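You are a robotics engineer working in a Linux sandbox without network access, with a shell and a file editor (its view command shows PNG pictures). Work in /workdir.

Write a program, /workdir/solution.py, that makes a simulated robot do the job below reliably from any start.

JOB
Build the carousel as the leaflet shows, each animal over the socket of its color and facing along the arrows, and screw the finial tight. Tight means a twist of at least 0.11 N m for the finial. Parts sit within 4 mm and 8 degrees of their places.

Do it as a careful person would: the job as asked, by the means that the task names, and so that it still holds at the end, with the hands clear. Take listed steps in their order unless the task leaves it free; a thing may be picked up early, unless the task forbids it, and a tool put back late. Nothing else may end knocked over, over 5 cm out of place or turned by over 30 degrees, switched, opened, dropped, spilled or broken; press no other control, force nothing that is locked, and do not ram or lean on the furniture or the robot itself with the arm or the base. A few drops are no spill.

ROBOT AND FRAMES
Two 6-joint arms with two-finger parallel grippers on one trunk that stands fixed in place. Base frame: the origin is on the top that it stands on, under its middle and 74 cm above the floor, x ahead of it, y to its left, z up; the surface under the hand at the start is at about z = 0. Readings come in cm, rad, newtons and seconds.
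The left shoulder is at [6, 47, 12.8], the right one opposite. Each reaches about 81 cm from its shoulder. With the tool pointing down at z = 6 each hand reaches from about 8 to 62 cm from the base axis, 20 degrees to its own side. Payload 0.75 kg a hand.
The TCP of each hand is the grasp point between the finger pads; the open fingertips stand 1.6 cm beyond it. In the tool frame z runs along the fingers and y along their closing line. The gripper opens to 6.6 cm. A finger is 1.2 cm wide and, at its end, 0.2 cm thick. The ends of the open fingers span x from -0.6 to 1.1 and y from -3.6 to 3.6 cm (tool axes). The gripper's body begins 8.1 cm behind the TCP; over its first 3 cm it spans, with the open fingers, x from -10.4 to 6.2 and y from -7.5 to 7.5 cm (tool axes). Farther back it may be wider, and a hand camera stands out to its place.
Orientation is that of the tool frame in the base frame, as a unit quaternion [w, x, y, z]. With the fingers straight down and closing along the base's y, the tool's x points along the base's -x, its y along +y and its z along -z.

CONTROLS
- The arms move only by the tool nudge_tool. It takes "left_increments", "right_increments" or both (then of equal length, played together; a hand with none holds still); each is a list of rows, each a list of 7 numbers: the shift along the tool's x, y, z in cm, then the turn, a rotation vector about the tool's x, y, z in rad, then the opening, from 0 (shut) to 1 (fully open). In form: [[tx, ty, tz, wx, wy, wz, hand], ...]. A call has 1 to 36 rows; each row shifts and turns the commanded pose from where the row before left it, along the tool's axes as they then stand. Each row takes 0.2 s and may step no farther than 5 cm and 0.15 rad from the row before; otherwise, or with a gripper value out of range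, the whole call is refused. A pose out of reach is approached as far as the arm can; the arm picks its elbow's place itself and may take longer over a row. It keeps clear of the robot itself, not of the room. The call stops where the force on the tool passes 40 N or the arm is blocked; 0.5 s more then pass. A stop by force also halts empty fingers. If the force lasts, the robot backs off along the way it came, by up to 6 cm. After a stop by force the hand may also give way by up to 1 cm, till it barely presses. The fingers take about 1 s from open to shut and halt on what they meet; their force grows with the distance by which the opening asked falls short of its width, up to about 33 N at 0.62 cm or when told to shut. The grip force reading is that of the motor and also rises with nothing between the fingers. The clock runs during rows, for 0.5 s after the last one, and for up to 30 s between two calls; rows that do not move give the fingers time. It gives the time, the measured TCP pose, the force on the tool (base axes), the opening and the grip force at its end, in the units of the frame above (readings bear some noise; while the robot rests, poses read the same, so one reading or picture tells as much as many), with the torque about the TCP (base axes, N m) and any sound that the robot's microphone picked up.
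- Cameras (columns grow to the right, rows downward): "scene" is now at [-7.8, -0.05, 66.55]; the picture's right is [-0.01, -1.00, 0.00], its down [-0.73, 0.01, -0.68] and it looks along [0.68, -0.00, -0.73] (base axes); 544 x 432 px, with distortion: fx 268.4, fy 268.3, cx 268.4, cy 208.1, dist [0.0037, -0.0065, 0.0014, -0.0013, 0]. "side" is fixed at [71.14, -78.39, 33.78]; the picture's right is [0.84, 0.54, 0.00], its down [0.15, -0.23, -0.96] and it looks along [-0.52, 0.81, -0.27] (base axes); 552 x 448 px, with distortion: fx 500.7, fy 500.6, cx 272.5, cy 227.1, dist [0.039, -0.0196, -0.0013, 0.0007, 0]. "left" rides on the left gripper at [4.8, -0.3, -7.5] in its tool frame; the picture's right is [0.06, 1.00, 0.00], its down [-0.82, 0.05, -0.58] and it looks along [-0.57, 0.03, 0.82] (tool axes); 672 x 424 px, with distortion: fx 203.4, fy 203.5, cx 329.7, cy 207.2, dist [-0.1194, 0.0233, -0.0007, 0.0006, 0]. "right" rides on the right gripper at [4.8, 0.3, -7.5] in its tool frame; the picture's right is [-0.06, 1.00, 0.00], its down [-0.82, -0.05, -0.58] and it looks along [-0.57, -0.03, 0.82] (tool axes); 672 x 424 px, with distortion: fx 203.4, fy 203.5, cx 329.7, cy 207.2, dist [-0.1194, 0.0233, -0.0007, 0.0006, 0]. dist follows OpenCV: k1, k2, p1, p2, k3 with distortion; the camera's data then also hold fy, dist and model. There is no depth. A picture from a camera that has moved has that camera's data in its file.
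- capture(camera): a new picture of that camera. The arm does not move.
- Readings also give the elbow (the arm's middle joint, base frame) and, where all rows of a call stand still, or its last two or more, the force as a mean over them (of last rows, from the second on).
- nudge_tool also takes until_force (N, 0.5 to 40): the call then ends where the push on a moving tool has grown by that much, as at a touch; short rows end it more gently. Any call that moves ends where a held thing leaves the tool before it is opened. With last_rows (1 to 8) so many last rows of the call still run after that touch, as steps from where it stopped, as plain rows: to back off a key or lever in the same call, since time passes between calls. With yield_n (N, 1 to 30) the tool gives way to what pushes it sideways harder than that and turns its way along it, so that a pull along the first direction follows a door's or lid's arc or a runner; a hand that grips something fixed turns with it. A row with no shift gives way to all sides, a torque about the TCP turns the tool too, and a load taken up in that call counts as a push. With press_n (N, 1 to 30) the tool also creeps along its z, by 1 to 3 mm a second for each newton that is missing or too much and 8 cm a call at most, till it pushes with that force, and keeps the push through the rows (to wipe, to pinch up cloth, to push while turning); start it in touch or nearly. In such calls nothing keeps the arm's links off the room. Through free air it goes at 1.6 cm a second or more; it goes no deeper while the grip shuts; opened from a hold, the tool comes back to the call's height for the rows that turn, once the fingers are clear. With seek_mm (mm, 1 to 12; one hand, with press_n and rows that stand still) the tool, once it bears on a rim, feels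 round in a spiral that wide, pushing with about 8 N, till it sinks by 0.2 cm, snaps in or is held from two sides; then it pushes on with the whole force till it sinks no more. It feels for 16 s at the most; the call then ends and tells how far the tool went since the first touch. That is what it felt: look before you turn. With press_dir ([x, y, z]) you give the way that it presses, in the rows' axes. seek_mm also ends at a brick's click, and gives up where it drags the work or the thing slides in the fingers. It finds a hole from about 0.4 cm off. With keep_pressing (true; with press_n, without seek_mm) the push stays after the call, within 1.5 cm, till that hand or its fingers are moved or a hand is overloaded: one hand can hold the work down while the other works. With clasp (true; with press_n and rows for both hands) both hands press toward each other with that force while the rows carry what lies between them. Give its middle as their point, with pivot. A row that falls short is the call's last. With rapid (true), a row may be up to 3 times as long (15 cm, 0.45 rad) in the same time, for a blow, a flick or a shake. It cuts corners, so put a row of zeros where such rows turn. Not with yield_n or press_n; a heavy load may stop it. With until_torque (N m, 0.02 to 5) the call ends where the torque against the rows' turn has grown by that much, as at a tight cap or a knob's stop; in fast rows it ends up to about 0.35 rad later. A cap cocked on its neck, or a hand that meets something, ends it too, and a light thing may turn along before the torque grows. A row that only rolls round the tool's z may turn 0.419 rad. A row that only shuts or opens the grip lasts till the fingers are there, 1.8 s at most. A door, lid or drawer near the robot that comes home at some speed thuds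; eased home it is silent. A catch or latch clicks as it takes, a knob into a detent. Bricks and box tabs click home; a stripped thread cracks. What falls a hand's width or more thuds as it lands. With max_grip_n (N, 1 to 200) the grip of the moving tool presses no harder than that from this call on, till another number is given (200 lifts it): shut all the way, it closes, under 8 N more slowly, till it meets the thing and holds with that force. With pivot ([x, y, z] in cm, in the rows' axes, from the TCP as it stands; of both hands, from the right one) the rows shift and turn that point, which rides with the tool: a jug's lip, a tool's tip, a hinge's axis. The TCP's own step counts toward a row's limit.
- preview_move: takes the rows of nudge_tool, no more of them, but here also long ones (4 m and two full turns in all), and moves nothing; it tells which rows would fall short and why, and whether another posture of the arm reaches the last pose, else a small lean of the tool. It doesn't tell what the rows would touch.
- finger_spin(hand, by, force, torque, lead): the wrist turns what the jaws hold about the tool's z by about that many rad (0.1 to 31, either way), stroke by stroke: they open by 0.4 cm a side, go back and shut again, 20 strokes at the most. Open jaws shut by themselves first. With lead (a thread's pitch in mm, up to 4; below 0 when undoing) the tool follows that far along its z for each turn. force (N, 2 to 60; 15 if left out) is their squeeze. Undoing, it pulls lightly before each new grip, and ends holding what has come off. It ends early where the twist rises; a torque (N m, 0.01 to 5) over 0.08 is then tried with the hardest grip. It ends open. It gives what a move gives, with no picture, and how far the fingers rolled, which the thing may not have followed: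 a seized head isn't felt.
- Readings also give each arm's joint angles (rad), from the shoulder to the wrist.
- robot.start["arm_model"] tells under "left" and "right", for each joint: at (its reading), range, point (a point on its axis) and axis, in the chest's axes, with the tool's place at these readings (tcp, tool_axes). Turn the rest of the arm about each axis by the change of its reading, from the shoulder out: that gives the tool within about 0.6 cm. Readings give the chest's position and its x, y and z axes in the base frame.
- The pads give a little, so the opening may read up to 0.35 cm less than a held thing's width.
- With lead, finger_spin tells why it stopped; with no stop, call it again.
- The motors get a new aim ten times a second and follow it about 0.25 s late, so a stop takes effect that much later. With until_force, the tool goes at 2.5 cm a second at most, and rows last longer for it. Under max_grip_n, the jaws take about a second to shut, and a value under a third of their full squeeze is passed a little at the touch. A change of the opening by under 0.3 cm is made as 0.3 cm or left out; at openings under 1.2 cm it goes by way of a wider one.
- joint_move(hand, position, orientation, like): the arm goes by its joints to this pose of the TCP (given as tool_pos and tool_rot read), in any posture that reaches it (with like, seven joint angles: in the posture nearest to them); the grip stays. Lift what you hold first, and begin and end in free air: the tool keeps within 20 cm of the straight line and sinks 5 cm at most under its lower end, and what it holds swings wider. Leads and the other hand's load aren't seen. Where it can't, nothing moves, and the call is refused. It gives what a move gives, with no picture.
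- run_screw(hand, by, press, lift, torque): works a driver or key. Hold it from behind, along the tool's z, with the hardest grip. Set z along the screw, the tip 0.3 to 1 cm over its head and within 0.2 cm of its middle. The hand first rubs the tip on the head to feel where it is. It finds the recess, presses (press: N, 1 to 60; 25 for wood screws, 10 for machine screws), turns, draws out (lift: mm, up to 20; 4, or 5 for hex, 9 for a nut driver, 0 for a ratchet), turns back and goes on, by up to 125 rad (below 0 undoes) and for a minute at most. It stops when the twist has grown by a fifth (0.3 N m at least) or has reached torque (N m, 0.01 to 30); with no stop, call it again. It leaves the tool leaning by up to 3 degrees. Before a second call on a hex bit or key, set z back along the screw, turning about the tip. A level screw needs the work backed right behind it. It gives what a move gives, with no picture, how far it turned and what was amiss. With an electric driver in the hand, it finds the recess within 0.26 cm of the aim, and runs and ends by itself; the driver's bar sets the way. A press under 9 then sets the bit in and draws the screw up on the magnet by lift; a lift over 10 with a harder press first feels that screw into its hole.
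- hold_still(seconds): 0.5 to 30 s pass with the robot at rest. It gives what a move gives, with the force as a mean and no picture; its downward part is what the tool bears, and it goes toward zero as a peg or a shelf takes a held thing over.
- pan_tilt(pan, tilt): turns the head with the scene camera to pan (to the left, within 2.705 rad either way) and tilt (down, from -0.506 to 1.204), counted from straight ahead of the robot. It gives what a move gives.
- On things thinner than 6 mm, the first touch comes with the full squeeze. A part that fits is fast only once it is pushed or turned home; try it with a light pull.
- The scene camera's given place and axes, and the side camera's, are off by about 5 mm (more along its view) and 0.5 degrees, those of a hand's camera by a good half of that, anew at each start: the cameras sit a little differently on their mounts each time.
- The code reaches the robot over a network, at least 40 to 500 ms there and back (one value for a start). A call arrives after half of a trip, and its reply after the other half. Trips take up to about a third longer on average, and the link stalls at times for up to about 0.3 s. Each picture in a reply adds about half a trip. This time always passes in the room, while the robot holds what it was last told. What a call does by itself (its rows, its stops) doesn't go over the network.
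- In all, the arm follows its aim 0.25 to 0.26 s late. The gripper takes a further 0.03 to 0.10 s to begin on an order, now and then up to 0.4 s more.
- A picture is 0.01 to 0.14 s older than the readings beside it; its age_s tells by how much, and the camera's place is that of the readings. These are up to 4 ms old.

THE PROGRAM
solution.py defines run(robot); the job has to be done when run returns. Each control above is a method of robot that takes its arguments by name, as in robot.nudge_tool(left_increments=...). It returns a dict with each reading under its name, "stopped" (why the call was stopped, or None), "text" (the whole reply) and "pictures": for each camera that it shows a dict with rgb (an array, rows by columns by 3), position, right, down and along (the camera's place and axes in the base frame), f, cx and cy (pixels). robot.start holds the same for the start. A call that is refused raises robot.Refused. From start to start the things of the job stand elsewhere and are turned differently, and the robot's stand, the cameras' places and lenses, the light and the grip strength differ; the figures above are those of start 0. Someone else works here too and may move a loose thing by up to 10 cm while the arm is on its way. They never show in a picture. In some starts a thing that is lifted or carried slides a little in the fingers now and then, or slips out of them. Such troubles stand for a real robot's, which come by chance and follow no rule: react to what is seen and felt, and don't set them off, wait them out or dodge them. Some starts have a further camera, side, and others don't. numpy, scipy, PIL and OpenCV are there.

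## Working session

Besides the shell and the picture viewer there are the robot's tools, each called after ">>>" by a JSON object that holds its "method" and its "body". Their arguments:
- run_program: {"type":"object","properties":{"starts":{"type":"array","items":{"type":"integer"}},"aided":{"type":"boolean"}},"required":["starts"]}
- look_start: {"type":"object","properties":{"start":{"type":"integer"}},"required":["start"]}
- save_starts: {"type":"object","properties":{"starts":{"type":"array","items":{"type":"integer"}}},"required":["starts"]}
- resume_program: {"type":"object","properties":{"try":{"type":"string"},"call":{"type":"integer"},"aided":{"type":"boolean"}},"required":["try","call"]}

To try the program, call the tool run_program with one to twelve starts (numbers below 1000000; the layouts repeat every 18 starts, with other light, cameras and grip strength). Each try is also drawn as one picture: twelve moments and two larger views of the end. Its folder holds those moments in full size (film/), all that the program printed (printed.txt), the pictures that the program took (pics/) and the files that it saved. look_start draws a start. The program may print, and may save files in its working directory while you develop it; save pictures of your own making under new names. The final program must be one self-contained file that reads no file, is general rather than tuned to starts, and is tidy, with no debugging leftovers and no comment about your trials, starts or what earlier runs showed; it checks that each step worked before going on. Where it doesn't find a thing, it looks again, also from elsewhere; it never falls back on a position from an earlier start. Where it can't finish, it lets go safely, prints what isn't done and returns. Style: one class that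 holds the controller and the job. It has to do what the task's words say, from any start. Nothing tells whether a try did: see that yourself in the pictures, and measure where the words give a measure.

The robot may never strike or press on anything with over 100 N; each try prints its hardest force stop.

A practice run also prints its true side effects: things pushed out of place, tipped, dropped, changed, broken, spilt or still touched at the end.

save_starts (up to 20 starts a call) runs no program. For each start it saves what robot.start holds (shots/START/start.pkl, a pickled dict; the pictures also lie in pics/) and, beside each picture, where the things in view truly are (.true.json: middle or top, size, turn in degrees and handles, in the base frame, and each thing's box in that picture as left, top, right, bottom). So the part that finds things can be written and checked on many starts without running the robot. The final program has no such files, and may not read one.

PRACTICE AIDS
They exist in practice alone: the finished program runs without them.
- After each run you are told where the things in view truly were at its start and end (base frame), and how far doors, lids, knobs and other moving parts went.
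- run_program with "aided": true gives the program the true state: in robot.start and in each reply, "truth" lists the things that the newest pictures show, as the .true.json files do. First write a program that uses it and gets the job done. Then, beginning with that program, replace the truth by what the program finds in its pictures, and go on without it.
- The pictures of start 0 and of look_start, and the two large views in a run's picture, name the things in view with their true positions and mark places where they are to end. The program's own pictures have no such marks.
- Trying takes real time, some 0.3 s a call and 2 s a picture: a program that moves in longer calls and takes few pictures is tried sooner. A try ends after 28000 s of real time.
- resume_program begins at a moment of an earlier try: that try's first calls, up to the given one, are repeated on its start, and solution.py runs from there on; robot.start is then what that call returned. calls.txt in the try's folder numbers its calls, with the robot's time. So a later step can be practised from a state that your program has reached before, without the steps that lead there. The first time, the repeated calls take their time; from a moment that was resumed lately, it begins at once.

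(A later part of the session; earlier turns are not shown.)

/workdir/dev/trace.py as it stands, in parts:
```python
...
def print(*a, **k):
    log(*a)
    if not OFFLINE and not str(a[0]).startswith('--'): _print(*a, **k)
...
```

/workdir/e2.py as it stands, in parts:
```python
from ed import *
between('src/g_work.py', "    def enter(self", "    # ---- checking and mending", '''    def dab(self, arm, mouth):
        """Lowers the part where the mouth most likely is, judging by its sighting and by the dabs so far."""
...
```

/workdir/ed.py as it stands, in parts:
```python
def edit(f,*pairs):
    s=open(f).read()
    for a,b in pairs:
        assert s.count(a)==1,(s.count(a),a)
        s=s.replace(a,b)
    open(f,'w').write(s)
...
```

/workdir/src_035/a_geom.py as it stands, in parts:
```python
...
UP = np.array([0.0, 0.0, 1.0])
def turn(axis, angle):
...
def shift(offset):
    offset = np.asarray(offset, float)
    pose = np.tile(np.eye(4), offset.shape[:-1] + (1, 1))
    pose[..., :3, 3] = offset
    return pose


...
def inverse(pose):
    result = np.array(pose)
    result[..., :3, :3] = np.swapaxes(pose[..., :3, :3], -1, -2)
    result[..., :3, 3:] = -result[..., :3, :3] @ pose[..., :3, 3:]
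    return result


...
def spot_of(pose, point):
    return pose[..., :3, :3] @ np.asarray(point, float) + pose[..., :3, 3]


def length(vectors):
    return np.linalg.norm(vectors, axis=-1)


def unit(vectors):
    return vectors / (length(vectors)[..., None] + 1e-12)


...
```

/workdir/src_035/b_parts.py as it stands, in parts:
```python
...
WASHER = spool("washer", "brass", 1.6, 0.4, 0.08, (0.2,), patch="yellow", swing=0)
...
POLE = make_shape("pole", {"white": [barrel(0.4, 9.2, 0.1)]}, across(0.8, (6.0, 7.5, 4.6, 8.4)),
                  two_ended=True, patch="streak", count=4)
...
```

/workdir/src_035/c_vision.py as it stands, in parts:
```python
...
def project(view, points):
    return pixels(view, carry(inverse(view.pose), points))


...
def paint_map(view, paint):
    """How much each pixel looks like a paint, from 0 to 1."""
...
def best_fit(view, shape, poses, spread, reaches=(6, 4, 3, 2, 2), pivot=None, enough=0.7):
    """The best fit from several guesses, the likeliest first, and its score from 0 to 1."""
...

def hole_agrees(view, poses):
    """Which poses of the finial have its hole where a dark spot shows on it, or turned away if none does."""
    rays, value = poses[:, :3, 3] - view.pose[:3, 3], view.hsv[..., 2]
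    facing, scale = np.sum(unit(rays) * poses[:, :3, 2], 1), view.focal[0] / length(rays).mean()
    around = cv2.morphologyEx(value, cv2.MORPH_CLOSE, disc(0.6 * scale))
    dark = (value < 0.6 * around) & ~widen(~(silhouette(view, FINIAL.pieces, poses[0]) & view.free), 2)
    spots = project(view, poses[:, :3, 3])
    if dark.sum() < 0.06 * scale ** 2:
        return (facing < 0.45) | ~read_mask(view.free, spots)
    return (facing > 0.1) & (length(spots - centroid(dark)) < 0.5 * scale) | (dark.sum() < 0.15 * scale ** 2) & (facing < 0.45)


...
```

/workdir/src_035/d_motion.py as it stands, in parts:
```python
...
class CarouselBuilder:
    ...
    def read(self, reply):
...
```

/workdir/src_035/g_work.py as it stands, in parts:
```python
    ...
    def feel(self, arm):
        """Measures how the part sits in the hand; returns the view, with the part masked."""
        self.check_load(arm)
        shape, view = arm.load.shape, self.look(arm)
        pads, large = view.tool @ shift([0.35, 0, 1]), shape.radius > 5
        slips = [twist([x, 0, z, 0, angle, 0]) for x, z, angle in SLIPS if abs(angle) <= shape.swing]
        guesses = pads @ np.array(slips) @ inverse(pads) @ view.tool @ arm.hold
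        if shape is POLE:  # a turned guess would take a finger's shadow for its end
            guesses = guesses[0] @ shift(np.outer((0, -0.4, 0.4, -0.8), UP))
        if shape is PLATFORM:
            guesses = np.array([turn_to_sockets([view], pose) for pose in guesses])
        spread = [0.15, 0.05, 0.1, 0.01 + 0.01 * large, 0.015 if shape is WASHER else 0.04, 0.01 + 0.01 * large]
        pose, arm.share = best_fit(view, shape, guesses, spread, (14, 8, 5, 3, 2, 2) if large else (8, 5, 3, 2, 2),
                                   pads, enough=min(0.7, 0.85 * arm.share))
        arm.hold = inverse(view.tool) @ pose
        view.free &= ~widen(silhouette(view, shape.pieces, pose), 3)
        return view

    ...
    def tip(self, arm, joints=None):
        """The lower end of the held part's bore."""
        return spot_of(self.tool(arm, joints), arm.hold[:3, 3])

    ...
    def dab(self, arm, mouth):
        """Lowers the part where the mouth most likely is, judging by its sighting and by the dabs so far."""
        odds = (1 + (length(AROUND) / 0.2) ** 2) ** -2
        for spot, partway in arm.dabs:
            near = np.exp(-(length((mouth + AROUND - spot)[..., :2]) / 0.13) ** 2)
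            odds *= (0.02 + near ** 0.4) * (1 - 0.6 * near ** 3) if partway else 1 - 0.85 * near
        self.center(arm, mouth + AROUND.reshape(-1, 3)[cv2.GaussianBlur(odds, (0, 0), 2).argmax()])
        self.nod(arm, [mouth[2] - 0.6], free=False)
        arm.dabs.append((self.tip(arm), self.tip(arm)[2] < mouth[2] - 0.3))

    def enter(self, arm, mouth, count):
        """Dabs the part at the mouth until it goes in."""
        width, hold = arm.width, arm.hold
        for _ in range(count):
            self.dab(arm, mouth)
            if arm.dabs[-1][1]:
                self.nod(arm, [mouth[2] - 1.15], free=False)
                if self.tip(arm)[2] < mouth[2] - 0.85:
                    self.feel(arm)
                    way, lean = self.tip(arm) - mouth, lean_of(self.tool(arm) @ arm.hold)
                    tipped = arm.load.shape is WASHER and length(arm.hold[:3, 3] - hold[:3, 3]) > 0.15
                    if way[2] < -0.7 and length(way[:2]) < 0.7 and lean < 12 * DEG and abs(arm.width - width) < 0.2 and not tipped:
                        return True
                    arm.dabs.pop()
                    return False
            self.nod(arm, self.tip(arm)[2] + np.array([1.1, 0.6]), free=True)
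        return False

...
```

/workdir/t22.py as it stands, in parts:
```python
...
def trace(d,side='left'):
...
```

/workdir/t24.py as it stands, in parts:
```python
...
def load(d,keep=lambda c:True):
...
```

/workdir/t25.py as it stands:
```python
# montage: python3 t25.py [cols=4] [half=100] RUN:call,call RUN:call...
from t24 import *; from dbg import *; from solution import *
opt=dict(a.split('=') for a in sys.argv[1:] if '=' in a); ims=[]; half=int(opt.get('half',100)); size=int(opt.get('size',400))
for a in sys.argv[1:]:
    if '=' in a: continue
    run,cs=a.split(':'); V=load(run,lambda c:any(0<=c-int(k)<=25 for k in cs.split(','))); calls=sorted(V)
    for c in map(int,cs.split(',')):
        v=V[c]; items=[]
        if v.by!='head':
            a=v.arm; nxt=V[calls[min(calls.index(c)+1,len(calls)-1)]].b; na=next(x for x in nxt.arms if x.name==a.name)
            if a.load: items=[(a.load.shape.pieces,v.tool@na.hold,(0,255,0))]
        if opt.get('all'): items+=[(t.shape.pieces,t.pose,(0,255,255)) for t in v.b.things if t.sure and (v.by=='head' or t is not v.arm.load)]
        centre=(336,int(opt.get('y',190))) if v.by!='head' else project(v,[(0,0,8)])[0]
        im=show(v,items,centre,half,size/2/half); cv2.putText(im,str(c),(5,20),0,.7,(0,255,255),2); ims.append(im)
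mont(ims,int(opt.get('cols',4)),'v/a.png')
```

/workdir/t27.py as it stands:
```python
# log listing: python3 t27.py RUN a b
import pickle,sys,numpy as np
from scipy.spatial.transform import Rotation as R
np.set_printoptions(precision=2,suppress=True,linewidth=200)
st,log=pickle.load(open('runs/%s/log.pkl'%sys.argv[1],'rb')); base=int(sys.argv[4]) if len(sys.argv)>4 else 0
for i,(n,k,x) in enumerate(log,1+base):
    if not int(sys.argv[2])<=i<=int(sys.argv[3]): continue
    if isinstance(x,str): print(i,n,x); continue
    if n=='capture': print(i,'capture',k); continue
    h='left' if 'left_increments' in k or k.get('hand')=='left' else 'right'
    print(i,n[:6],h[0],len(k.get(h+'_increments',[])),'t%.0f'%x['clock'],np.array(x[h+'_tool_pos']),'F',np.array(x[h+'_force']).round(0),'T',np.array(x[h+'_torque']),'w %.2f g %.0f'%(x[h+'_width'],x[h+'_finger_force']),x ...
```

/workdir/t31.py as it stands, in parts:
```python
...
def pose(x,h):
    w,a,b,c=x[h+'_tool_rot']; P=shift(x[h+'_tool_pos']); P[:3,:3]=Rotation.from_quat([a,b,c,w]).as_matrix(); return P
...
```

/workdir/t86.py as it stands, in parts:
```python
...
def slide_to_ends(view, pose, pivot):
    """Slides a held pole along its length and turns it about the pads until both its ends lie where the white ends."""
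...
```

View /workdir/v/a.png

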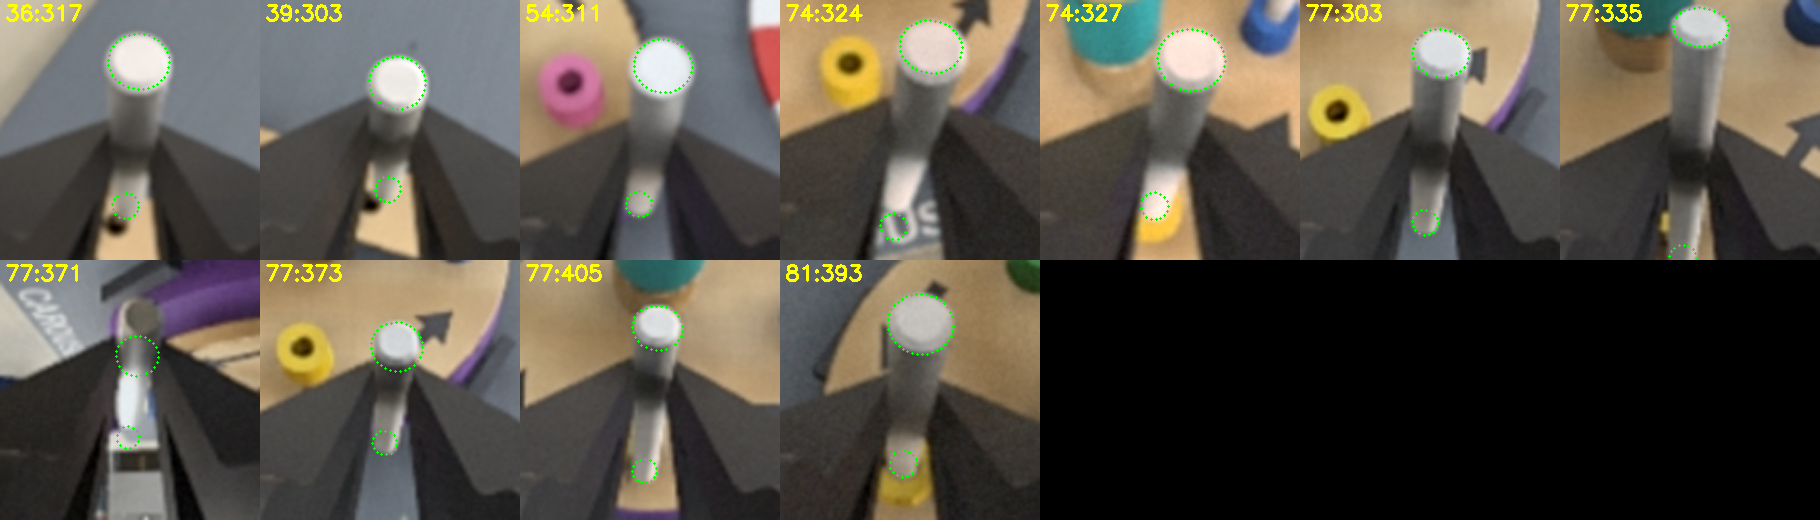

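```bash
cd /workdir; python3 - <<'E'
from ed import *
edit('src/c_vision.py',('''def hole_agrees(view, poses):''','''def slide_to_ends(view, pose, pads):
    """Slides a held pole along its length and turns it between the pads until both its ends lie where the white ends."""
    slides, angles = np.array(list(product(np.linspace(-1.8, 1.8, 73), np.linspace(-0.4, 0.4, 81)))).T
    poses = pads @ turn(Y, angles) @ inverse(pads) @ pose @ shift(np.outer(slides, UP))
    white = cv2.GaussianBlur((2 * view.rgb.min(2) - view.rgb.max(2)) * paint_map(view, "white"), (0, 0), 0.8)
    scores = -0.25 * (np.abs(slides) > 0.01) - 0.15 * np.abs(slides) - 1.5 * np.abs(angles)
    for side in (-1, 1):
        rays = spot_of(poses, POLE.middle + side * (POLE.height / 2 - 0.08) * UP) - view.pose[:3, 3]
        axes = side * poses[:, :3, 2]
        slant = np.sum(axes * unit(rays), 1, keepdims=True)
        reaches = POLE.radius * np.abs(slant) + np.outer(length(rays), (-0.01, 0.01))
        spots = view.pose[:3, 3] + rays[:, None] + reaches[..., None] * unit(axes - slant * unit(rays))[:, None]
        inner, outer = cv2.remap(white, np.float32(project(view, spots)), None, cv2.INTER_LINEAR).T
        scores += np.tanh(np.maximum(inner - outer, 0) / 0.2)
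    return poses[scores.argmax()]


def hole_agrees(view, poses):'''))
edit('src/g_work.py',('''        if shape is POLE:  # a turned guess would take a finger's shadow for its end
            guesses = guesses[0] @ shift(np.outer((0, -0.4, 0.4, -0.8), UP))
''','''        reaches = (14, 8, 5, 3, 2, 2) if large else (8, 5, 3, 2, 2)
        if shape is POLE:
            guesses, reaches = [slide_to_ends(view, guesses[0], pads)], (4, 3, 2, 2)
'''),('''        pose, arm.share = best_fit(view, shape, guesses, spread, (14, 8, 5, 3, 2, 2) if large else (8, 5, 3, 2, 2),
                                   pads, enough=min(0.7, 0.85 * arm.share))
''','''        pose, arm.share = best_fit(view, shape, guesses, spread, reaches, pads, enough=min(0.7, 0.85 * arm.share))
'''))
E
sed -n '/^-- canopy/,$p' runs/035_start81/trace.txt | cut -c1-330 | head -90
```

```text
-- canopy None call 1220 t 2030.2
  platform [170.2 0.6 -0.4] 
  verify duck [-0.6 1.2 1.2 -0.0 0.3 0.1] sh 0.50 cov [0.63 0.91]
  anchor 1223  
  anchor 1225  
  platform [170.3 0.9 -1.9] 
  verify rabbit [1.3 -1.0 1.6 0.2 0.3 -1.7] sh 0.65 cov [0.90 0.89]
  platform [170.9 0.6 -1.9] 
  verify whale [0.8 0.8 0.1 0.1 0.2 -1.0] sh 0.73 cov [0.61 0.89]
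  platform [170.3 0.8 -1.9] 
  verify snail [1.6 0.3 1.6 -0.4 -0.1 0.2] sh 0.91 cov [0.80 0.94]
 sweep 1232
 plan right cost 1.2 w 2.6 tilt 38 at [9.0 -22.1 1.4] lean 0 
  mouth [0.4 -2.3 -0.0] sh 0.41
  feel 1241 [0.7 0.6 0.9 0.1 0.3 0.0] sh 0.72 w 2.54
-- canopy None call 1241 t 2064.4
  feel 1244 [-0.0 -0.1 -0.0 0.0 -0.0 -0.1] sh 0.71 w 2.54
  feel 1246 [0.1 -0.1 0.1 -0.1 -0.1 0.1] sh 0.74 w 2.54
  enter False [-1.0 1.5 2.4] [0.3 -0.7 2.2] [0.8 0.2 2.2] [1.1 -0.3 2.3] [0.1 0.3 2.4]
Setback: the canopy does not go in
-- canopy None call 1274 t 2131.2
  feel 1276 [-0.1 0.1 -0.3 -0.3 -2.4 -0.2] sh 0.73 w 2.54
  feel 1278 [-0.0 0.1 -0.0 -0.0 0.0 0.1] sh 0.73 w 2.54
  enter False [0.0 -0.1 2.3] [-0.1 0.7 2.1] [-1.5 1.0 2.1] [-2.1 -1.4 2.1] [-0.0 -2.2 1.8] [-0.1 0.8 2.1]
Setback: the canopy does not go in
-- canopy None call 1312 t 2199.8
  feel 1314 [0.2 -0.1 0.0 0.1 2.2 0.1] sh 0.70 w 2.51
  feel 1316 [0.0 0.1 -0.0 0.0 -0.0 0.0] sh 0.73 w 2.51
  enter False [2.3 1.9 1.5] [1.6 -2.4 -2.3] [1.3 0.5 1.5] [-2.0 0.7 2.4] [-0.2 3.2 2.0] [4.3 -0.0 2.0] [-1.2 -1.8 2.6]
Setback: the canopy does not go in
-- canopy None call 1361 t 2285.2
  feel 1363 [0.0 0.1 -0.0 0.1 0.0 0.1] sh 0.70 w 2.51
  feel 1365 [0.0 -0.0 0.0 0.1 -0.0 -0.1] sh 0.74 w 2.51
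  enter False [3.3 -0.7 2.3] [-2.7 -0.5 2.3] [0.6 3.0 2.3] [-2.6 2.8 2.4] [-1.8 -3.8 2.4] [0.8 -3.5 2.4] [-4.2 -0.4 2.4]
Setback: the canopy does not go in
-- canopy None call 1410 t 2373.9
  feel 1412 [0.1 -0.0 0.2 0.0 0.4 -0.1] sh 0.84 w 2.51
  release 1414 [3.59 -24.31 1.35] F [-1 -1 8]
  anchor 1419  
 examine 1421 canopy -> canopy [3.4 -24.3 1.3] lean 0
-- canopy None call 1421 t 2389.4
  platform [171.2 0.5 -0.8] 
  verify duck [-0.5 0.3 2.3 -0.1 0.5 -0.1] sh 0.64 cov [0.69 0.93]
  platform [170.9 0.0 -2.3] 
  verify rabbit [1.2 -0.8 1.4 0.1 0.2 -2.4] sh 0.63 cov [0.91 0.89]
  platform [171.1 0.2 -2.3] 
  verify whale [0.9 0.8 -0.0 -0.1 0.1 -0.6] sh 0.73 cov [0.59 0.88]
  platform [170.9 0.1 -2.5] 
  verify snail [1.3 0.3 1.5 -0.6 -0.0 -0.1] sh 0.90 cov [0.81 0.96]
 sweep 1432
 plan right cost 1.2 w 2.6 tilt 38 at [3.4 -24.3 1.3] lean 0 
  mouth [-0.5 -3.1 -0.0] sh 0.49
  feel 1449 [0.0 0.5 0.0 -0.3 -0.1 -0.3] sh 0.84 w 2.54
-- canopy None call 1449 t 2426.2
  feel 1451 [-0.3 -0.0 -0.2 -0.0 0.1 -0.1] sh 0.74 w 2.54
  feel 1453 [0.0 -0.0 0.0 0.2 -0.0 -0.2] sh 0.73 w 2.54
  enter False [-0.0 0.8 2.2] [0.0 0.3 2.3] [-1.5 -1.9 2.4] [-0.2 -0.6 2.3] [1.6 0.2 2.3]
Setback: the canopy does not go in
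-- canopy None call 1480 t 2484.1
  feel 1482 [0.0 -0.0 -0.1 0.2 -0.4 0.3] sh 0.72 w 2.51
  feel 1484 [-0.0 -0.0 0.0 0.0 0.0 -0.0] sh 0.75 w 2.51
  feel 1509 [0.1 0.1 -0.1 -0.0 2.1 0.1] sh 0.70 w 2.51
  enter True [-1.1 1.5 2.2] [1.7 -0.4 -5.7] [1.8 0.2 -5.8] [1.4 -0.5 -5.7] [1.7 -0.3 -5.7] [1.7 -1.3 -5.8] [2.6 -0.6 -14.0]
  release 1510 [0.21 -0.11 14.19] F [1 -1 8]
  verify canopy [-1.7 0.2 1.8 -0.3 -0.0 0.7] sh 0.75 cov [0.69 1.00]
-- crown ring None call 1513 t 2532.8
 sweep 1514
 plan right cost 1.7 w 2.8 tilt 15 at [16.8 -39.9 1.3] lean 0 
  feel 1522 [0.7 0.5 0.2 -0.0 0.1 -0.0] sh 0.86 w 2.67
-- crown ring None call 1522 t 2547.5
  feel 1524 [-0.2 0.0 0.7 0.1 -1.8 0.0] sh 0.80 w 2.67
  mouth [0.9 -1.5 0.0] sh 0.68
  feel 1526 [0.0 0.1 0.1 0.0 -0.2 0.0] sh 0.83 w 2.67
  feel 1542 [1.0 -0.1 0.2 -0.0 0.8 -0.0] sh 0.84 w 2.51
  enter True [0.8 -0.9 -6.4] [0.9 -0.7 -8.2] [0.1 -0.1 -5.3] [0.3 0.0 -12.3]
  release 1543 [0.04 -0.06 18.18] F [6 15 4]
  verify crown ring [-1.0 1.3 -1.7 0.0 0.2 -2.1] sh 0.93 cov [0.83 0.86]
-- finial None call 1546 t 2582.2
 sweep 1547
 examine 1551 finial -> finial [-13.9 -24.3 -0.1] lean 0
 plan right cost 2.2 w 2.9 tilt 15 at [-13.9 -24.3 -0.1] lean 0 
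  feel 1562 [-1.2 0.6 -1.1 0.0 0.9 0.0] sh 0.94 w 2.78
-- finial None call 1562 t 2604.9
  feel 1564 [0.2 0.1 -0.7 -0.0 -0.1 -0.0] sh 0.89 w 2.78
  mouth [-1.6 -0.7 -0.5] sh 0.78
  feel 1566 [-0.0 0.1 -0.1 -0.0 -1.1 0.0] sh 0.87 w 2.78
  enter True [-0.9 -1.3 3.1] [-1.0 -0.4 2.3]
  release 1575 [-0.26 -0.11 20.48] F [3 12 -6]
  verify finial [-2.2 1.4 1.5 -0.0 0.1 -1.1] sh 0.93 cov [1.00 0.94]
-- tighten call 1578 t 2631.6
```

```bash
cd /workdir; for f in runs/035_start*/trace.txt; do echo "$f $(tail -1 $f)"; grep "^Setback" $f | cut -c10-70 | sort | uniq -c | tr '\n' ';'; echo; done; cat dev/e20.py | head -120
```

```text
runs/035_start72/trace.txt calls 341 clock 536.4 cpu 59
     18 no way to take the pole to its place;      1 the left arm stopped: stopped in row 5 (left hand): the held ;      1 the platform is no longer where it was;      1 the pole does not show in its place;
runs/035_start74/trace.txt calls 1019 clock 1660.5 cpu 62
      1 the duck is no longer where it was;      1 the pole does not go in;
runs/035_start76/trace.txt calls 1067 clock 2092.3 cpu 70
      1 the rabbit does not show in its place;      1 the rabbit is no longer where it was;
runs/035_start77/trace.txt calls 1272 clock 2546.2 cpu 77
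      1 the pole does not go in;      2 the pole does not show in its place;      1 the short bead does not go in;
runs/035_start78/trace.txt calls 1193 clock 2237.3 cpu 60
      1 the canopy does not go in;      1 the crown ring does not go in;      2 the long bead does not go in;      3 the pole does not go in;
runs/035_start80/trace.txt calls 1181 clock 2052.0 cpu 52
      1 the long bead does not go in;      1 the pole does not go in;      1 the short bead does not go in;      1 the snail does not go in;
runs/035_start81/trace.txt calls 1775 clock 2968.7 cpu 89
      5 the canopy does not go in;      1 the left arm stopped: short of its goal;      4 the pole does not go in;      1 the pole does not show in its place;      3 the short bead does not go in;      1 the short bead does not show in its place;      1 the short bead is no longer where it was;      1 the teal drum does not go in;
runs/035_start83/trace.txt calls 1250 clock 2180.2 cpu 58
      1 the duck does not go in;      1 the left arm stopped: stopped in row 5 (left hand): the held ;      1 the long bead does not go in;      2 the short bead does not go in;
runs/035_start85/trace.txt calls 1109 clock 1833.0 cpu 64
      1 the crown ring does not go in;      1 the pole does not go in;      1 the teal drum does not go in;
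runs/035_start86/trace.txt calls 1203 clock 1888.5 cpu 81
      1 the left arm stopped: stopped in row 22 (left hand): the held;      3 the pole does not go in;
runs/035_start87/trace.txt calls 1042 clock 1615.8 cpu 57

runs/035_start89/trace.txt calls 1154 clock 1934.6 cpu 66
      1 the pole does not show in its place;      1 the short bead does not go in;      2 the snail does not go in;
_N = Counter()
def _count(b, ok, x, *a):
    _N['bad'] += not ok
    if _N['bad'] == 25 and not ok: raise KeyboardInterrupt
_wrap('attempt', _count)
def job(r):
    if SAVED:
        b = restore(r, SAVED); b.prepare = lambda: None
        vars(b).setdefault('shunned', []); vars(b).setdefault('tight', False)
        for a in b.arms:
            vars(a).setdefault('mast', MAST_TOP * UP); vars(a).setdefault('dabs', [])
        b.read(r.start)
    else: b = CarouselBuilder(r)
    try: b.build()
    except KeyboardInterrupt: print('ABORTED')
    finally: mark(b, 'end'); b.finish()
def run(robot): harness(robot, job, 4500)
```

```bash
cd /workdir; sed -n '/^-- short bead yellow call 432/,/^-- short bead yellow call 479/p;/^-- short bead pink call 550/,/^-- pole pink call 642/p' runs/035_start81/trace.txt | cut -c1-260; UPTO=645 python3 t24.py 035_start81 | tr ')' '\n' | tr -d '\n' | grep -o "(4[3-6][0-9], '[a-z_]*'\|(5[5-9][0-9], '[a-z_]*'\|(6[0-4][0-9], '[a-z_]*'" | tr '\n' ' '
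```

```text
-- short bead yellow call 432 t 745.2
  feel 434 [0.3 0.0 -0.2 0.1 -0.8 0.0] sh 0.67 w 1.78
  platform [176.4 0.8 -0.7] 
  mouth [-0.8 -0.2 -0.0] sh 0.87
  feel 436 [-0.1 -0.0 -0.1 -0.1 0.5 -0.0] sh 0.61 w 1.78
  feel 447 [0.5 0.0 -0.4 -0.1 -11.3 -0.0] sh 0.48 w 1.78
  enter False [-0.7 1.1 -9.8] [0.3 0.1 -12.6]
Setback: the short bead does not go in
-- short bead yellow call 449 t 767.3
  feel 452 [0.1 -0.0 0.0 -0.0 1.1 -0.0] sh 0.57 w 1.78
  platform [176.4 0.6 -0.9] 
  mouth [-0.3 -0.4 -0.0] sh 0.88
  feel 454 [0.0 -0.1 0.1 -0.0 0.1 -0.0] sh 0.51 w 1.78
  feel 466 [4.7 0.1 0.8 -0.0 0.7 -0.0] sh 0.27 w 1.65
  enter True [-0.4 -1.7 -6.2] [-0.5 -1.3 -10.8]
  release 467 [1.10 5.15 7.27] F [1 0 13]
  platform [179.4 0.9 -1.0] 
  verify short bead [0.0 -0.0 0.0 0.0 0.0 0.0] sh 0.00 cov [0.21 0.00]
  platform [179.2 1.3 -1.0] 
  verify short bead [0.0 -0.0 0.0 0.0 0.0 0.0] sh 0.00 cov [0.70 0.00]
  platform [179.0 1.0 -0.7] 
  verify short bead [0.0 0.0 0.0 0.0 0.0 0.0] sh 0.00 cov [0.70 0.00]
 examine 478 short bead -> short bead [4.1 3.1 4.7] lean 0
Setback: the short bead does not show in its place
-- short bead yellow call 479 t 816.0
-- short bead pink call 550 t 937.1
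  feel 552 [-0.0 0.0 0.0 0.1 -0.0 0.0] sh 0.66 w 1.78
  platform [-171.8 1.7 -1.7] 
  mouth [-0.9 0.1 0.0] sh 0.95
  feel 555 [-0.1 0.0 0.0 0.0 0.2 0.0] sh 0.70 w 1.78
  enter False [-0.8 -1.1 -2.2] [-0.0 -0.7 -2.1] [-0.7 -1.1 -2.0] [1.6 2.1 -2.0] [0.0 0.1 -2.5]
Setback: the short bead does not go in
-- short bead pink call 583 t 996.1
  feel 585 [0.4 0.1 -0.1 0.0 -1.7 0.0] sh 0.65 w 1.78
  platform [-172.1 1.4 -1.5] 
  mouth [-0.6 0.1 0.0] sh 0.92
  feel 587 [0.2 -0.0 -0.2 0.1 -0.4 0.0] sh 0.61 w 1.78
  enter False [0.5 1.3 -2.3] [-0.1 1.1 -2.7] [-1.2 0.6 -4.3] [-1.8 2.0 -5.7] [-1.7 -0.0 -5.9] [-1.6 1.0 -6.8] [-0.6 -0.6 -4.4] [-0.9 -0.4 -6.9] [-0.9 0.3 -6.4] [0.2 2.0 -8.1]
Setback: the short bead does not go in
-- short bead pink call 625 t 1067.2
  feel 627 [-1.4 -0.0 0.8 0.0 -8.8 -0.0] sh 0.61 w 1.67
  platform [-174.4 1.1 -2.6] 
  mouth [-1.2 0.9 0.0] sh 0.01
  platform [-174.4 0.7 -0.7] 
  verify pole [-0.0 0.1 -0.2 -0.2 0.1 0.1] sh 0.14 cov [0.73 0.81]
  platform [-173.9 1.0 -1.6] 
  verify pole [-0.0 -0.0 -0.0 0.0 0.0 -0.0] sh 0.04 cov [0.72 0.81]
  anchor 635  
 examine 639 pole -> None [0.7 -5.9 4.6] lean 0
Setback: the pole does not show in its place
-- pole pink call 642 t 1100.2
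(432, 'feel' (434, 'feel' (436, 'feel' (447, 'feel' (452, 'feel' (454, 'feel' (466, 'feel' (550, 'feel' (552, 'feel' (555, 'feel' (585, 'feel' (587, 'feel' (627, 'feel' (630, 'views_of' (632, 'views_of' (634, 'views_of' (637, 'views_of' (639, 'views_of' 
```

```bash
cd /workdir; python3 t25.py cols=5 half=75 size=390 y=200 035_start81:434,436,447,454,466,552,555,587,627,630 2>&1 | tail -3; python3 t27.py 035_start81 588 626 | cut -c1-120 | awk 'NR%2==0'
```

```text
589 nudge_ r 4 t1002 [30.24 -7.42 15.8 ] F [ 3.  5. -2.] T [ 0.14 -0.05 -0.06] w 1.78 g 24   
591 nudge_ r 5 t1005 [30.29 -7.08 15.99] F [ 3.  3. -1.] T [0.04 0.1  0.01] w 1.78 g 24   
593 nudge_ r 8 t1009 [30.49 -7.02 15.01] F [-4. -5.  5.] T [ 0.1  -0.07 -0.01] w 1.78 g 24   
595 nudge_ r 5 t1014 [30.32 -7.06 15.56] F [-2. -3. -0.] T [ 0.19 -0.07 -0.02] w 1.78 g 24   
597 nudge_ r 15 t1020 [30.47 -7.19 15.46] F [-1.  0.  2.] T [-0.2   0.04  0.01] w 1.78 g 24   
599 nudge_ r 5 t1023 [30.23 -7.08 15.12] F [-2. -4. -0.] T [ 0.17 -0.08 -0.04] w 1.76 g 24   
601 nudge_ r 5 t1026 [30.38 -7.1  15.1 ] F [1. 0. 1.] T [ 0.22 -0.02 -0.04] w 1.76 g 24   
603 nudge_ r 2 t1028 [30.3  -6.95 14.67] F [-1. -2.  9.] T [-0.07  0.06  0.05] w 1.67 g 24   
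605 nudge_ r 4 t1034 [30.2  -7.02 14.81] F [1. 2. 4.] T [ 0.22 -0.03 -0.02] w 1.67 g 24   
607 nudge_ r 4 t1037 [30.18 -7.2  14.69] F [-2. -3.  1.] T [ 0.18  0.03 -0.02] w 1.67 g 24   
609 nudge_ r 1 t1039 [30.3  -7.14 14.66] F [-0.  1.  3.] T [ 0.19 -0.14  0.  ] w 1.67 g 24   
611 nudge_ r 15 t1044 [30.21 -7.27 14.91] F [-3. -4. -1.] T [ 0.18 -0.09 -0.07] w 1.67 g 24   
613 nudge_ r 4 t1047 [30.3  -7.15 14.84] F [1. 0. 2.] T [-0.09  0.16  0.06] w 1.67 g 24   
615 nudge_ r 2 t1049 [30.37 -7.18 14.56] F [-3. -4.  6.] T [-0.09  0.05  0.09] w 1.67 g 24   
617 nudge_ r 4 t1054 [30.43 -7.11 15.03] F [-4. -5. -2.] T [ 0.19 -0.05 -0.05] w 1.67 g 24   
619 nudge_ r 4 t1057 [30.17 -7.12 15.04] F [-4. -4. -1.] T [0.04 0.07 0.01] w 1.67 g 24   
621 nudge_ r 3 t1060 [30.38 -7.11 14.61] F [-5. -6.  2.] T [ 0.17 -0.12 -0.03] w 1.67 g 24   
623 nudge_ r 15 t1065 [30.29 -7.12 14.67] F [-2. -2.  0.] T [0.03 0.   0.01] w 1.67 g 25   
625 nudge_ r 3 t1067 [30.27 -7.3  17.  ] F [ 1.  1. -4.] T [ 0.16 -0.03 -0.07] w 1.67 g 24   
```

View /workdir/v/a.png

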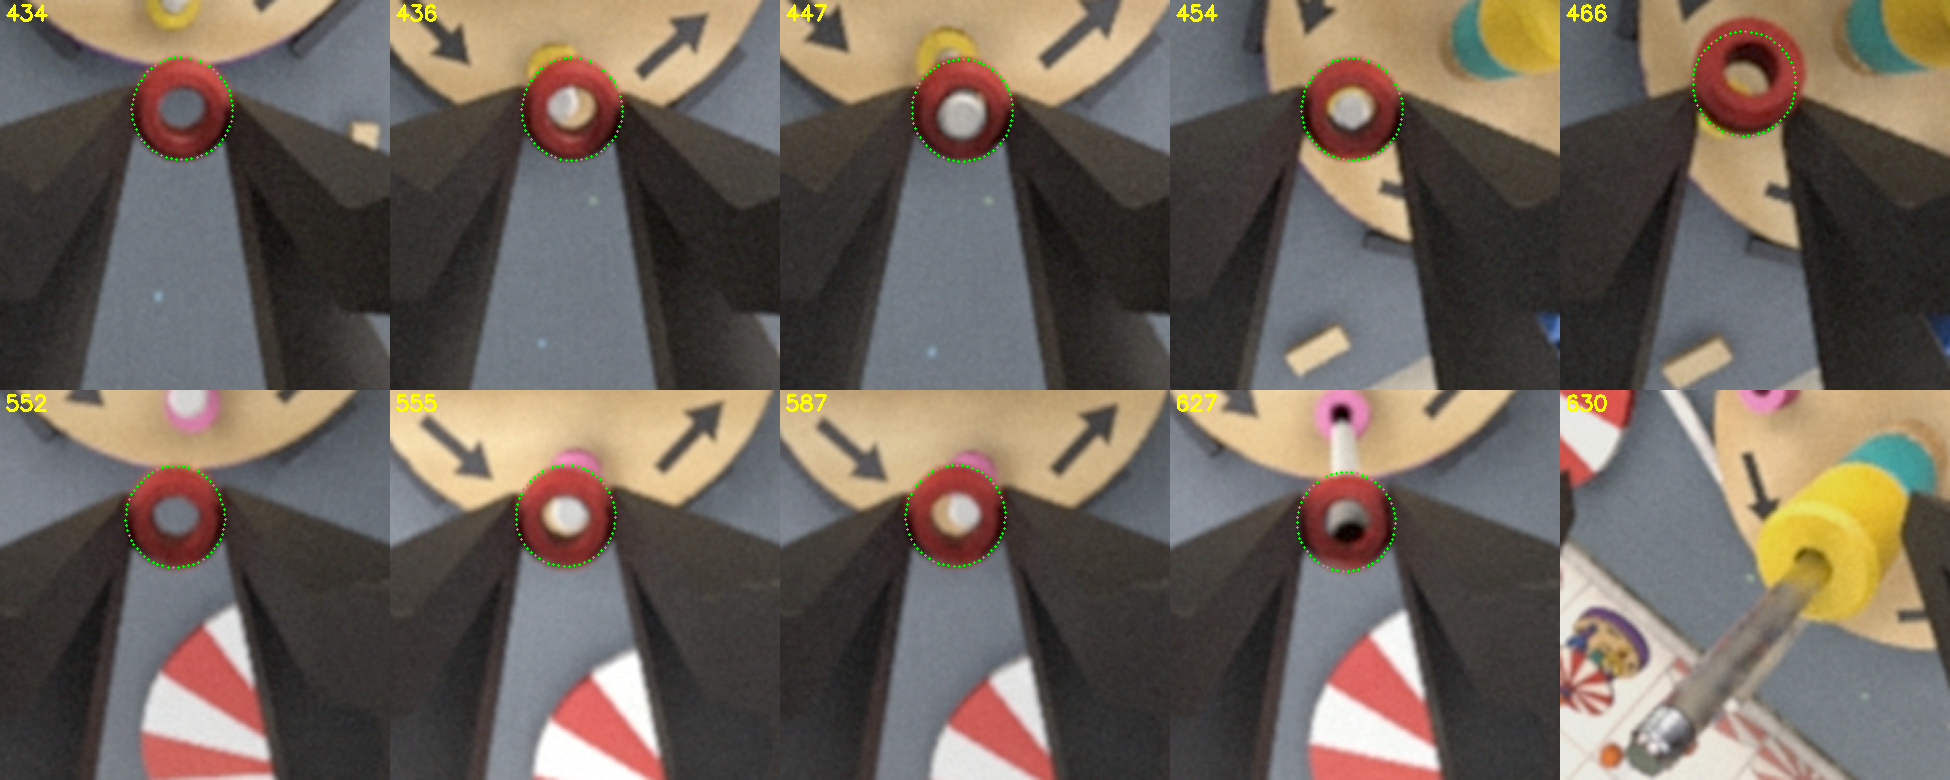

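```bash
cd /workdir; cat > t87.py <<'E'
import glob,re,numpy as np
n=0
for f in sorted(glob.glob('runs/03[235]_start*/trace.txt')):
    L=open(f).read().split('\n'); cur=None
    for i,l in enumerate(L):
        if l.startswith('-- '): cur=l
        if l.strip().startswith('enter') and L[i-1].strip().startswith('feel') and 'finial' not in cur:
            v=np.array(list(map(float,re.search(r'\[(.*?)\]',L[i-1]).group(1).split()))); sh=float(L[i-1].split('sh')[1].split()[0])
            z=float(re.findall(r'\[(.*?)\]',l)[-1].split()[2])
            if z>-8.5: continue
            n+=1
            nxt=next((x for x in L[i:] if x.startswith('Setback') or x.startswith('-- ')),'')
            if np.linalg.norm(v[:3])>2.5 or sh<0.45 or nxt.startswith('Setb'): print(f.split('/')[1],cur[3:22],l.split()[1],L[i-1].strip(),re.findall(r'\[(.*?)\]',l)[-1],'|',nxt[9:50] if nxt.startswith('Setb') else '')
print(n)
E
python3 t87.py
```

```text
032_start36 pole yellow call 31 True feel 332 [-0.2 -0.1 0.6 -0.0 -0.5 -0.0] sh 0.78 w 0.67 -1.7 1.2 -11.8 | the pole does not show in its place
032_start38 short bead yellow c False feel 401 [0.5 -0.0 -0.0 0.0 -18.0 0.0] sh 0.55 w 1.78 -1.2 -2.0 -12.0 | the short bead does not go in
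032_start39 washer None call 64 True feel 79 [-0.1 -0.0 0.2 0.0 -0.0 -0.0] sh 0.36 w 2.95 -2.0 0.4 -12.4 | 
032_start39 duck yellow call 59 True feel 609 [-1.3 0.1 1.4 -0.2 -2.2 -0.4] sh 0.55 w 1.54 -0.8 -0.7 -11.6 | the duck does not show in its place
032_start41 short bead yellow c True feel 385 [-0.1 0.0 -0.2 -0.0 0.5 -0.0] sh 0.43 w 1.66 -0.3 -0.4 -12.4 | 
032_start47 washer None call 56 True feel 83 [-0.2 0.0 -0.1 -0.0 0.0 0.0] sh 0.35 w 2.86 0.3 -0.2 -10.9 | 
032_start48 short bead yellow c False feel 404 [1.7 -0.2 0.1 0.0 -19.7 -0.0] sh 0.65 w 1.76 -1.2 -1.3 -9.9 | the short bead does not go in
032_start51 washer None call 58 True feel 67 [-0.2 0.0 0.2 -0.0 -0.0 0.0] sh 0.28 w 2.87 -0.8 1.2 -13.2 | 
032_start51 whale blue call 834 True feel 847 [0.2 0.0 -0.3 0.3 0.8 -0.2] sh 0.47 w 4.62 -2.5 -2.0 -11.4 | the whale does not show in its place
033_start54 washer None call 52 False feel 66 [1.5 0.1 -0.6 -0.0 0.4 -0.0] sh 0.68 w 2.86 -0.1 -0.5 -9.7 | the washer does not go in
033_start54 snail green call 69 True feel 709 [0.1 0.0 0.1 0.2 0.1 -0.0] sh 0.33 w 1.51 -0.2 0.2 -10.8 | 
033_start55 washer None call 61 True feel 82 [-0.2 0.2 0.3 -0.0 0.0 -0.0] sh 0.27 w 2.86 -0.8 0.2 -9.6 | 
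033_start57 washer None call 57 True feel 82 [-0.1 0.0 0.3 -0.0 -0.1 -0.0] sh 0.17 w 2.86 0.1 -0.5 -11.9 | 
033_start57 short bead pink cal False feel 400 [-0.6 0.0 -0.0 0.1 18.3 0.1] sh 0.42 w 1.68 -0.3 -0.9 -18.6 | the short bead does not go in
033_start60 pole green call 907 True feel 918 [0.1 0.1 0.0 -0.0 0.0 -0.0] sh 0.72 w 0.66 -2.8 -2.5 -11.8 | the pole does not show in its place
033_start60 pole green call 966 True feel 978 [0.6 -0.1 0.0 -0.0 -0.2 -0.1] sh 0.63 w 0.66 0.8 0.6 -12.9 | the pole does not show in its place
033_start61 short bead pink cal True feel 495 [0.4 0.0 -0.8 -0.0 0.6 -0.0] sh 0.40 w 1.67 -0.6 -0.2 -12.4 | 
033_start63 short bead pink cal True feel 526 [0.3 -0.0 -0.5 0.1 -1.1 -0.0] sh 0.45 w 1.66 -0.9 0.5 -11.3 | the short bead does not show in its place
033_start64 washer None call 94 True feel 112 [-0.0 0.0 -0.0 -0.0 -0.0 -0.0] sh 0.17 w 2.84 -0.8 2.6 -10.9 | 
033_start66 pole blue call 231  True feel 244 [0.1 0.2 -0.0 0.1 -0.2 0.0] sh 0.69 w 0.66 -2.8 1.3 -8.7 | the pole does not show in its place
033_start66 short bead pink cal True feel 478 [0.1 -0.0 -0.4 0.0 1.9 0.0] sh 0.43 w 1.79 -0.1 -1.9 -13.3 | 
033_start66 snail green call 65 True feel 664 [0.0 -0.1 0.0 -0.1 0.1 0.0] sh 0.38 w 1.53 -0.5 1.0 -11.7 | 
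033_start67 washer None call 54 True feel 85 [-0.3 -0.1 0.1 -0.0 -0.0 -0.0] sh 0.38 w 2.87 0.7 -1.2 -9.8 | 
033_start67 short bead yellow c False feel 406 [0.0 -0.0 -0.1 0.1 -11.5 0.0] sh 0.62 w 1.67 -1.4 -1.4 -12.1 | the short bead does not go in
033_start68 washer None call 56 False feel 71 [0.7 0.1 -1.8 -0.0 0.5 -0.0] sh 0.57 w 2.88 1.0 -1.0 -8.8 | the washer does not go in
033_start68 long bead blue call True feel 632 [0.0 -0.3 0.2 0.0 -0.1 0.0] sh 0.43 w 1.76 -1.6 -1.2 -11.4 | 
033_start69 washer None call 54 True feel 73 [-0.1 0.0 0.3 -0.0 -0.1 0.0] sh 0.15 w 2.86 -0.8 -0.3 -10.8 | 
033_start69 long bead green cal True feel 442 [0.1 0.0 3.0 0.0 5.3 0.0] sh 0.66 w 1.78 -2.2 -1.7 -11.4 | 
035_start72 pole blue call 261  True feel 277 [0.0 0.0 0.0 -0.1 0.1 -0.1] sh 0.63 w 0.66 -0.3 2.5 -10.1 | the pole does not show in its place
035_start74 short bead yellow c True feel 381 [-0.2 -0.1 -0.3 -0.1 1.6 -0.0] sh 0.42 w 1.71 -1.5 0.0 -14.1 | 
035_start74 snail green call 62 True feel 646 [0.2 -0.1 -0.2 0.1 0.3 -0.0] sh 0.41 w 1.52 -0.5 1.1 -11.3 | 
035_start76 short bead pink cal True feel 426 [0.1 -0.1 -0.1 -0.0 -0.1 0.0] sh 0.42 w 1.79 0.1 0.5 -13.2 | 
035_start77 pole yellow call 30 True feel 335 [-5.1 0.0 5.5 0.2 -3.4 0.2] sh 0.62 w 0.65 -0.7 2.1 -11.6 | the pole does not show in its place
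035_start77 pole yellow call 37 True feel 405 [1.3 0.2 0.2 -0.2 -3.2 -0.2] sh 0.59 w 0.65 1.5 1.4 -11.2 | the pole does not show in its place
035_start78 short bead pink cal True feel 500 [-0.2 -0.2 0.1 -0.0 0.2 0.0] sh 0.44 w 1.75 -0.8 -0.6 -10.7 | 
035_start80 short bead pink cal False feel 482 [1.2 -0.0 -0.1 -0.0 -10.5 -0.0] sh 0.49 w 1.67 -0.3 0.1 -12.9 | the short bead does not go in
035_start81 short bead yellow c False feel 447 [0.5 0.0 -0.4 -0.1 -11.3 -0.0] sh 0.48 w 1.78 0.3 0.1 -12.6 | the short bead does not go in
035_start81 short bead yellow c True feel 466 [4.7 0.1 0.8 -0.0 0.7 -0.0] sh 0.27 w 1.65 -0.5 -1.3 -10.8 | the short bead does not show in its place
035_start81 pole pink call 780  False feel 817 [3.2 0.1 0.5 0.0 -0.2 0.2] sh 0.67 w 0.68 3.3 -4.4 -8.8 | the pole does not go in
035_start83 washer None call 54 True feel 79 [-0.1 0.1 0.2 -0.0 -0.1 -0.0] sh 0.31 w 2.86 0.8 -0.7 -12.1 | 
035_start85 washer None call 59 True feel 77 [0.0 0.0 0.3 -0.0 -0.1 -0.0] sh 0.11 w 2.94 0.7 0.6 -10.4 | 
035_start86 short bead yellow c True feel 510 [-0.1 -0.0 0.6 -0.0 -0.4 -0.0] sh 0.43 w 1.66 -1.1 1.3 -12.0 | 
035_start87 washer None call 57 True feel 74 [-0.1 0.2 0.3 0.0 -0.0 -0.0] sh 0.11 w 2.96 -0.2 0.2 -14.5 | 
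035_start89 pole blue call 182  True feel 193 [-0.0 0.0 -0.0 0.0 -0.1 0.0] sh 0.79 w 0.67 -1.5 2.1 -10.3 | the pole does not show in its place
641
```

```bash
cd /workdir; python3 - <<'E'
from ed import *
edit('src/g_work.py',('''        arm.dabs.append((self.tip(arm), self.tip(arm)[2] < mouth[2] - 0.3))
''','''        inside = max([mouth[2] - 0.3, *(spot[2] - 0.42 for spot, _ in arm.dabs)])
        arm.dabs.append((self.tip(arm), self.tip(arm)[2] < inside))
'''),('''        width, hold = arm.width, arm.hold
''','''        width, hold, share = arm.width, arm.hold, arm.share
'''),('''                    tipped = arm.load.shape is WASHER and length(arm.hold[:3, 3] - hold[:3, 3]) > 0.15
''','''                    tipped = length(arm.hold[:3, 3] - hold[:3, 3]) > (0.15 if arm.load.shape is WASHER else 0.42)
'''),('''                    arm.dabs.pop()
                    return False
''','''                    arm.dabs.pop()
                    arm.hold, arm.share = hold, share  # a rod in the bore may have misled the measurement
                    return False
'''))
E
python3 build.py dev/e20.py; timeout 550 python3 t21.py 0 | tail -8; cp -r src src_036
```

```text
Setback: the finial is not tight on the ring
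Setback: the finial is not tight on the ring
Setback: the finial is not tight on the ring
Setback: the finial is not tight on the ring
Not done: screwing the finial tight
2167 3752.1000000000004
```

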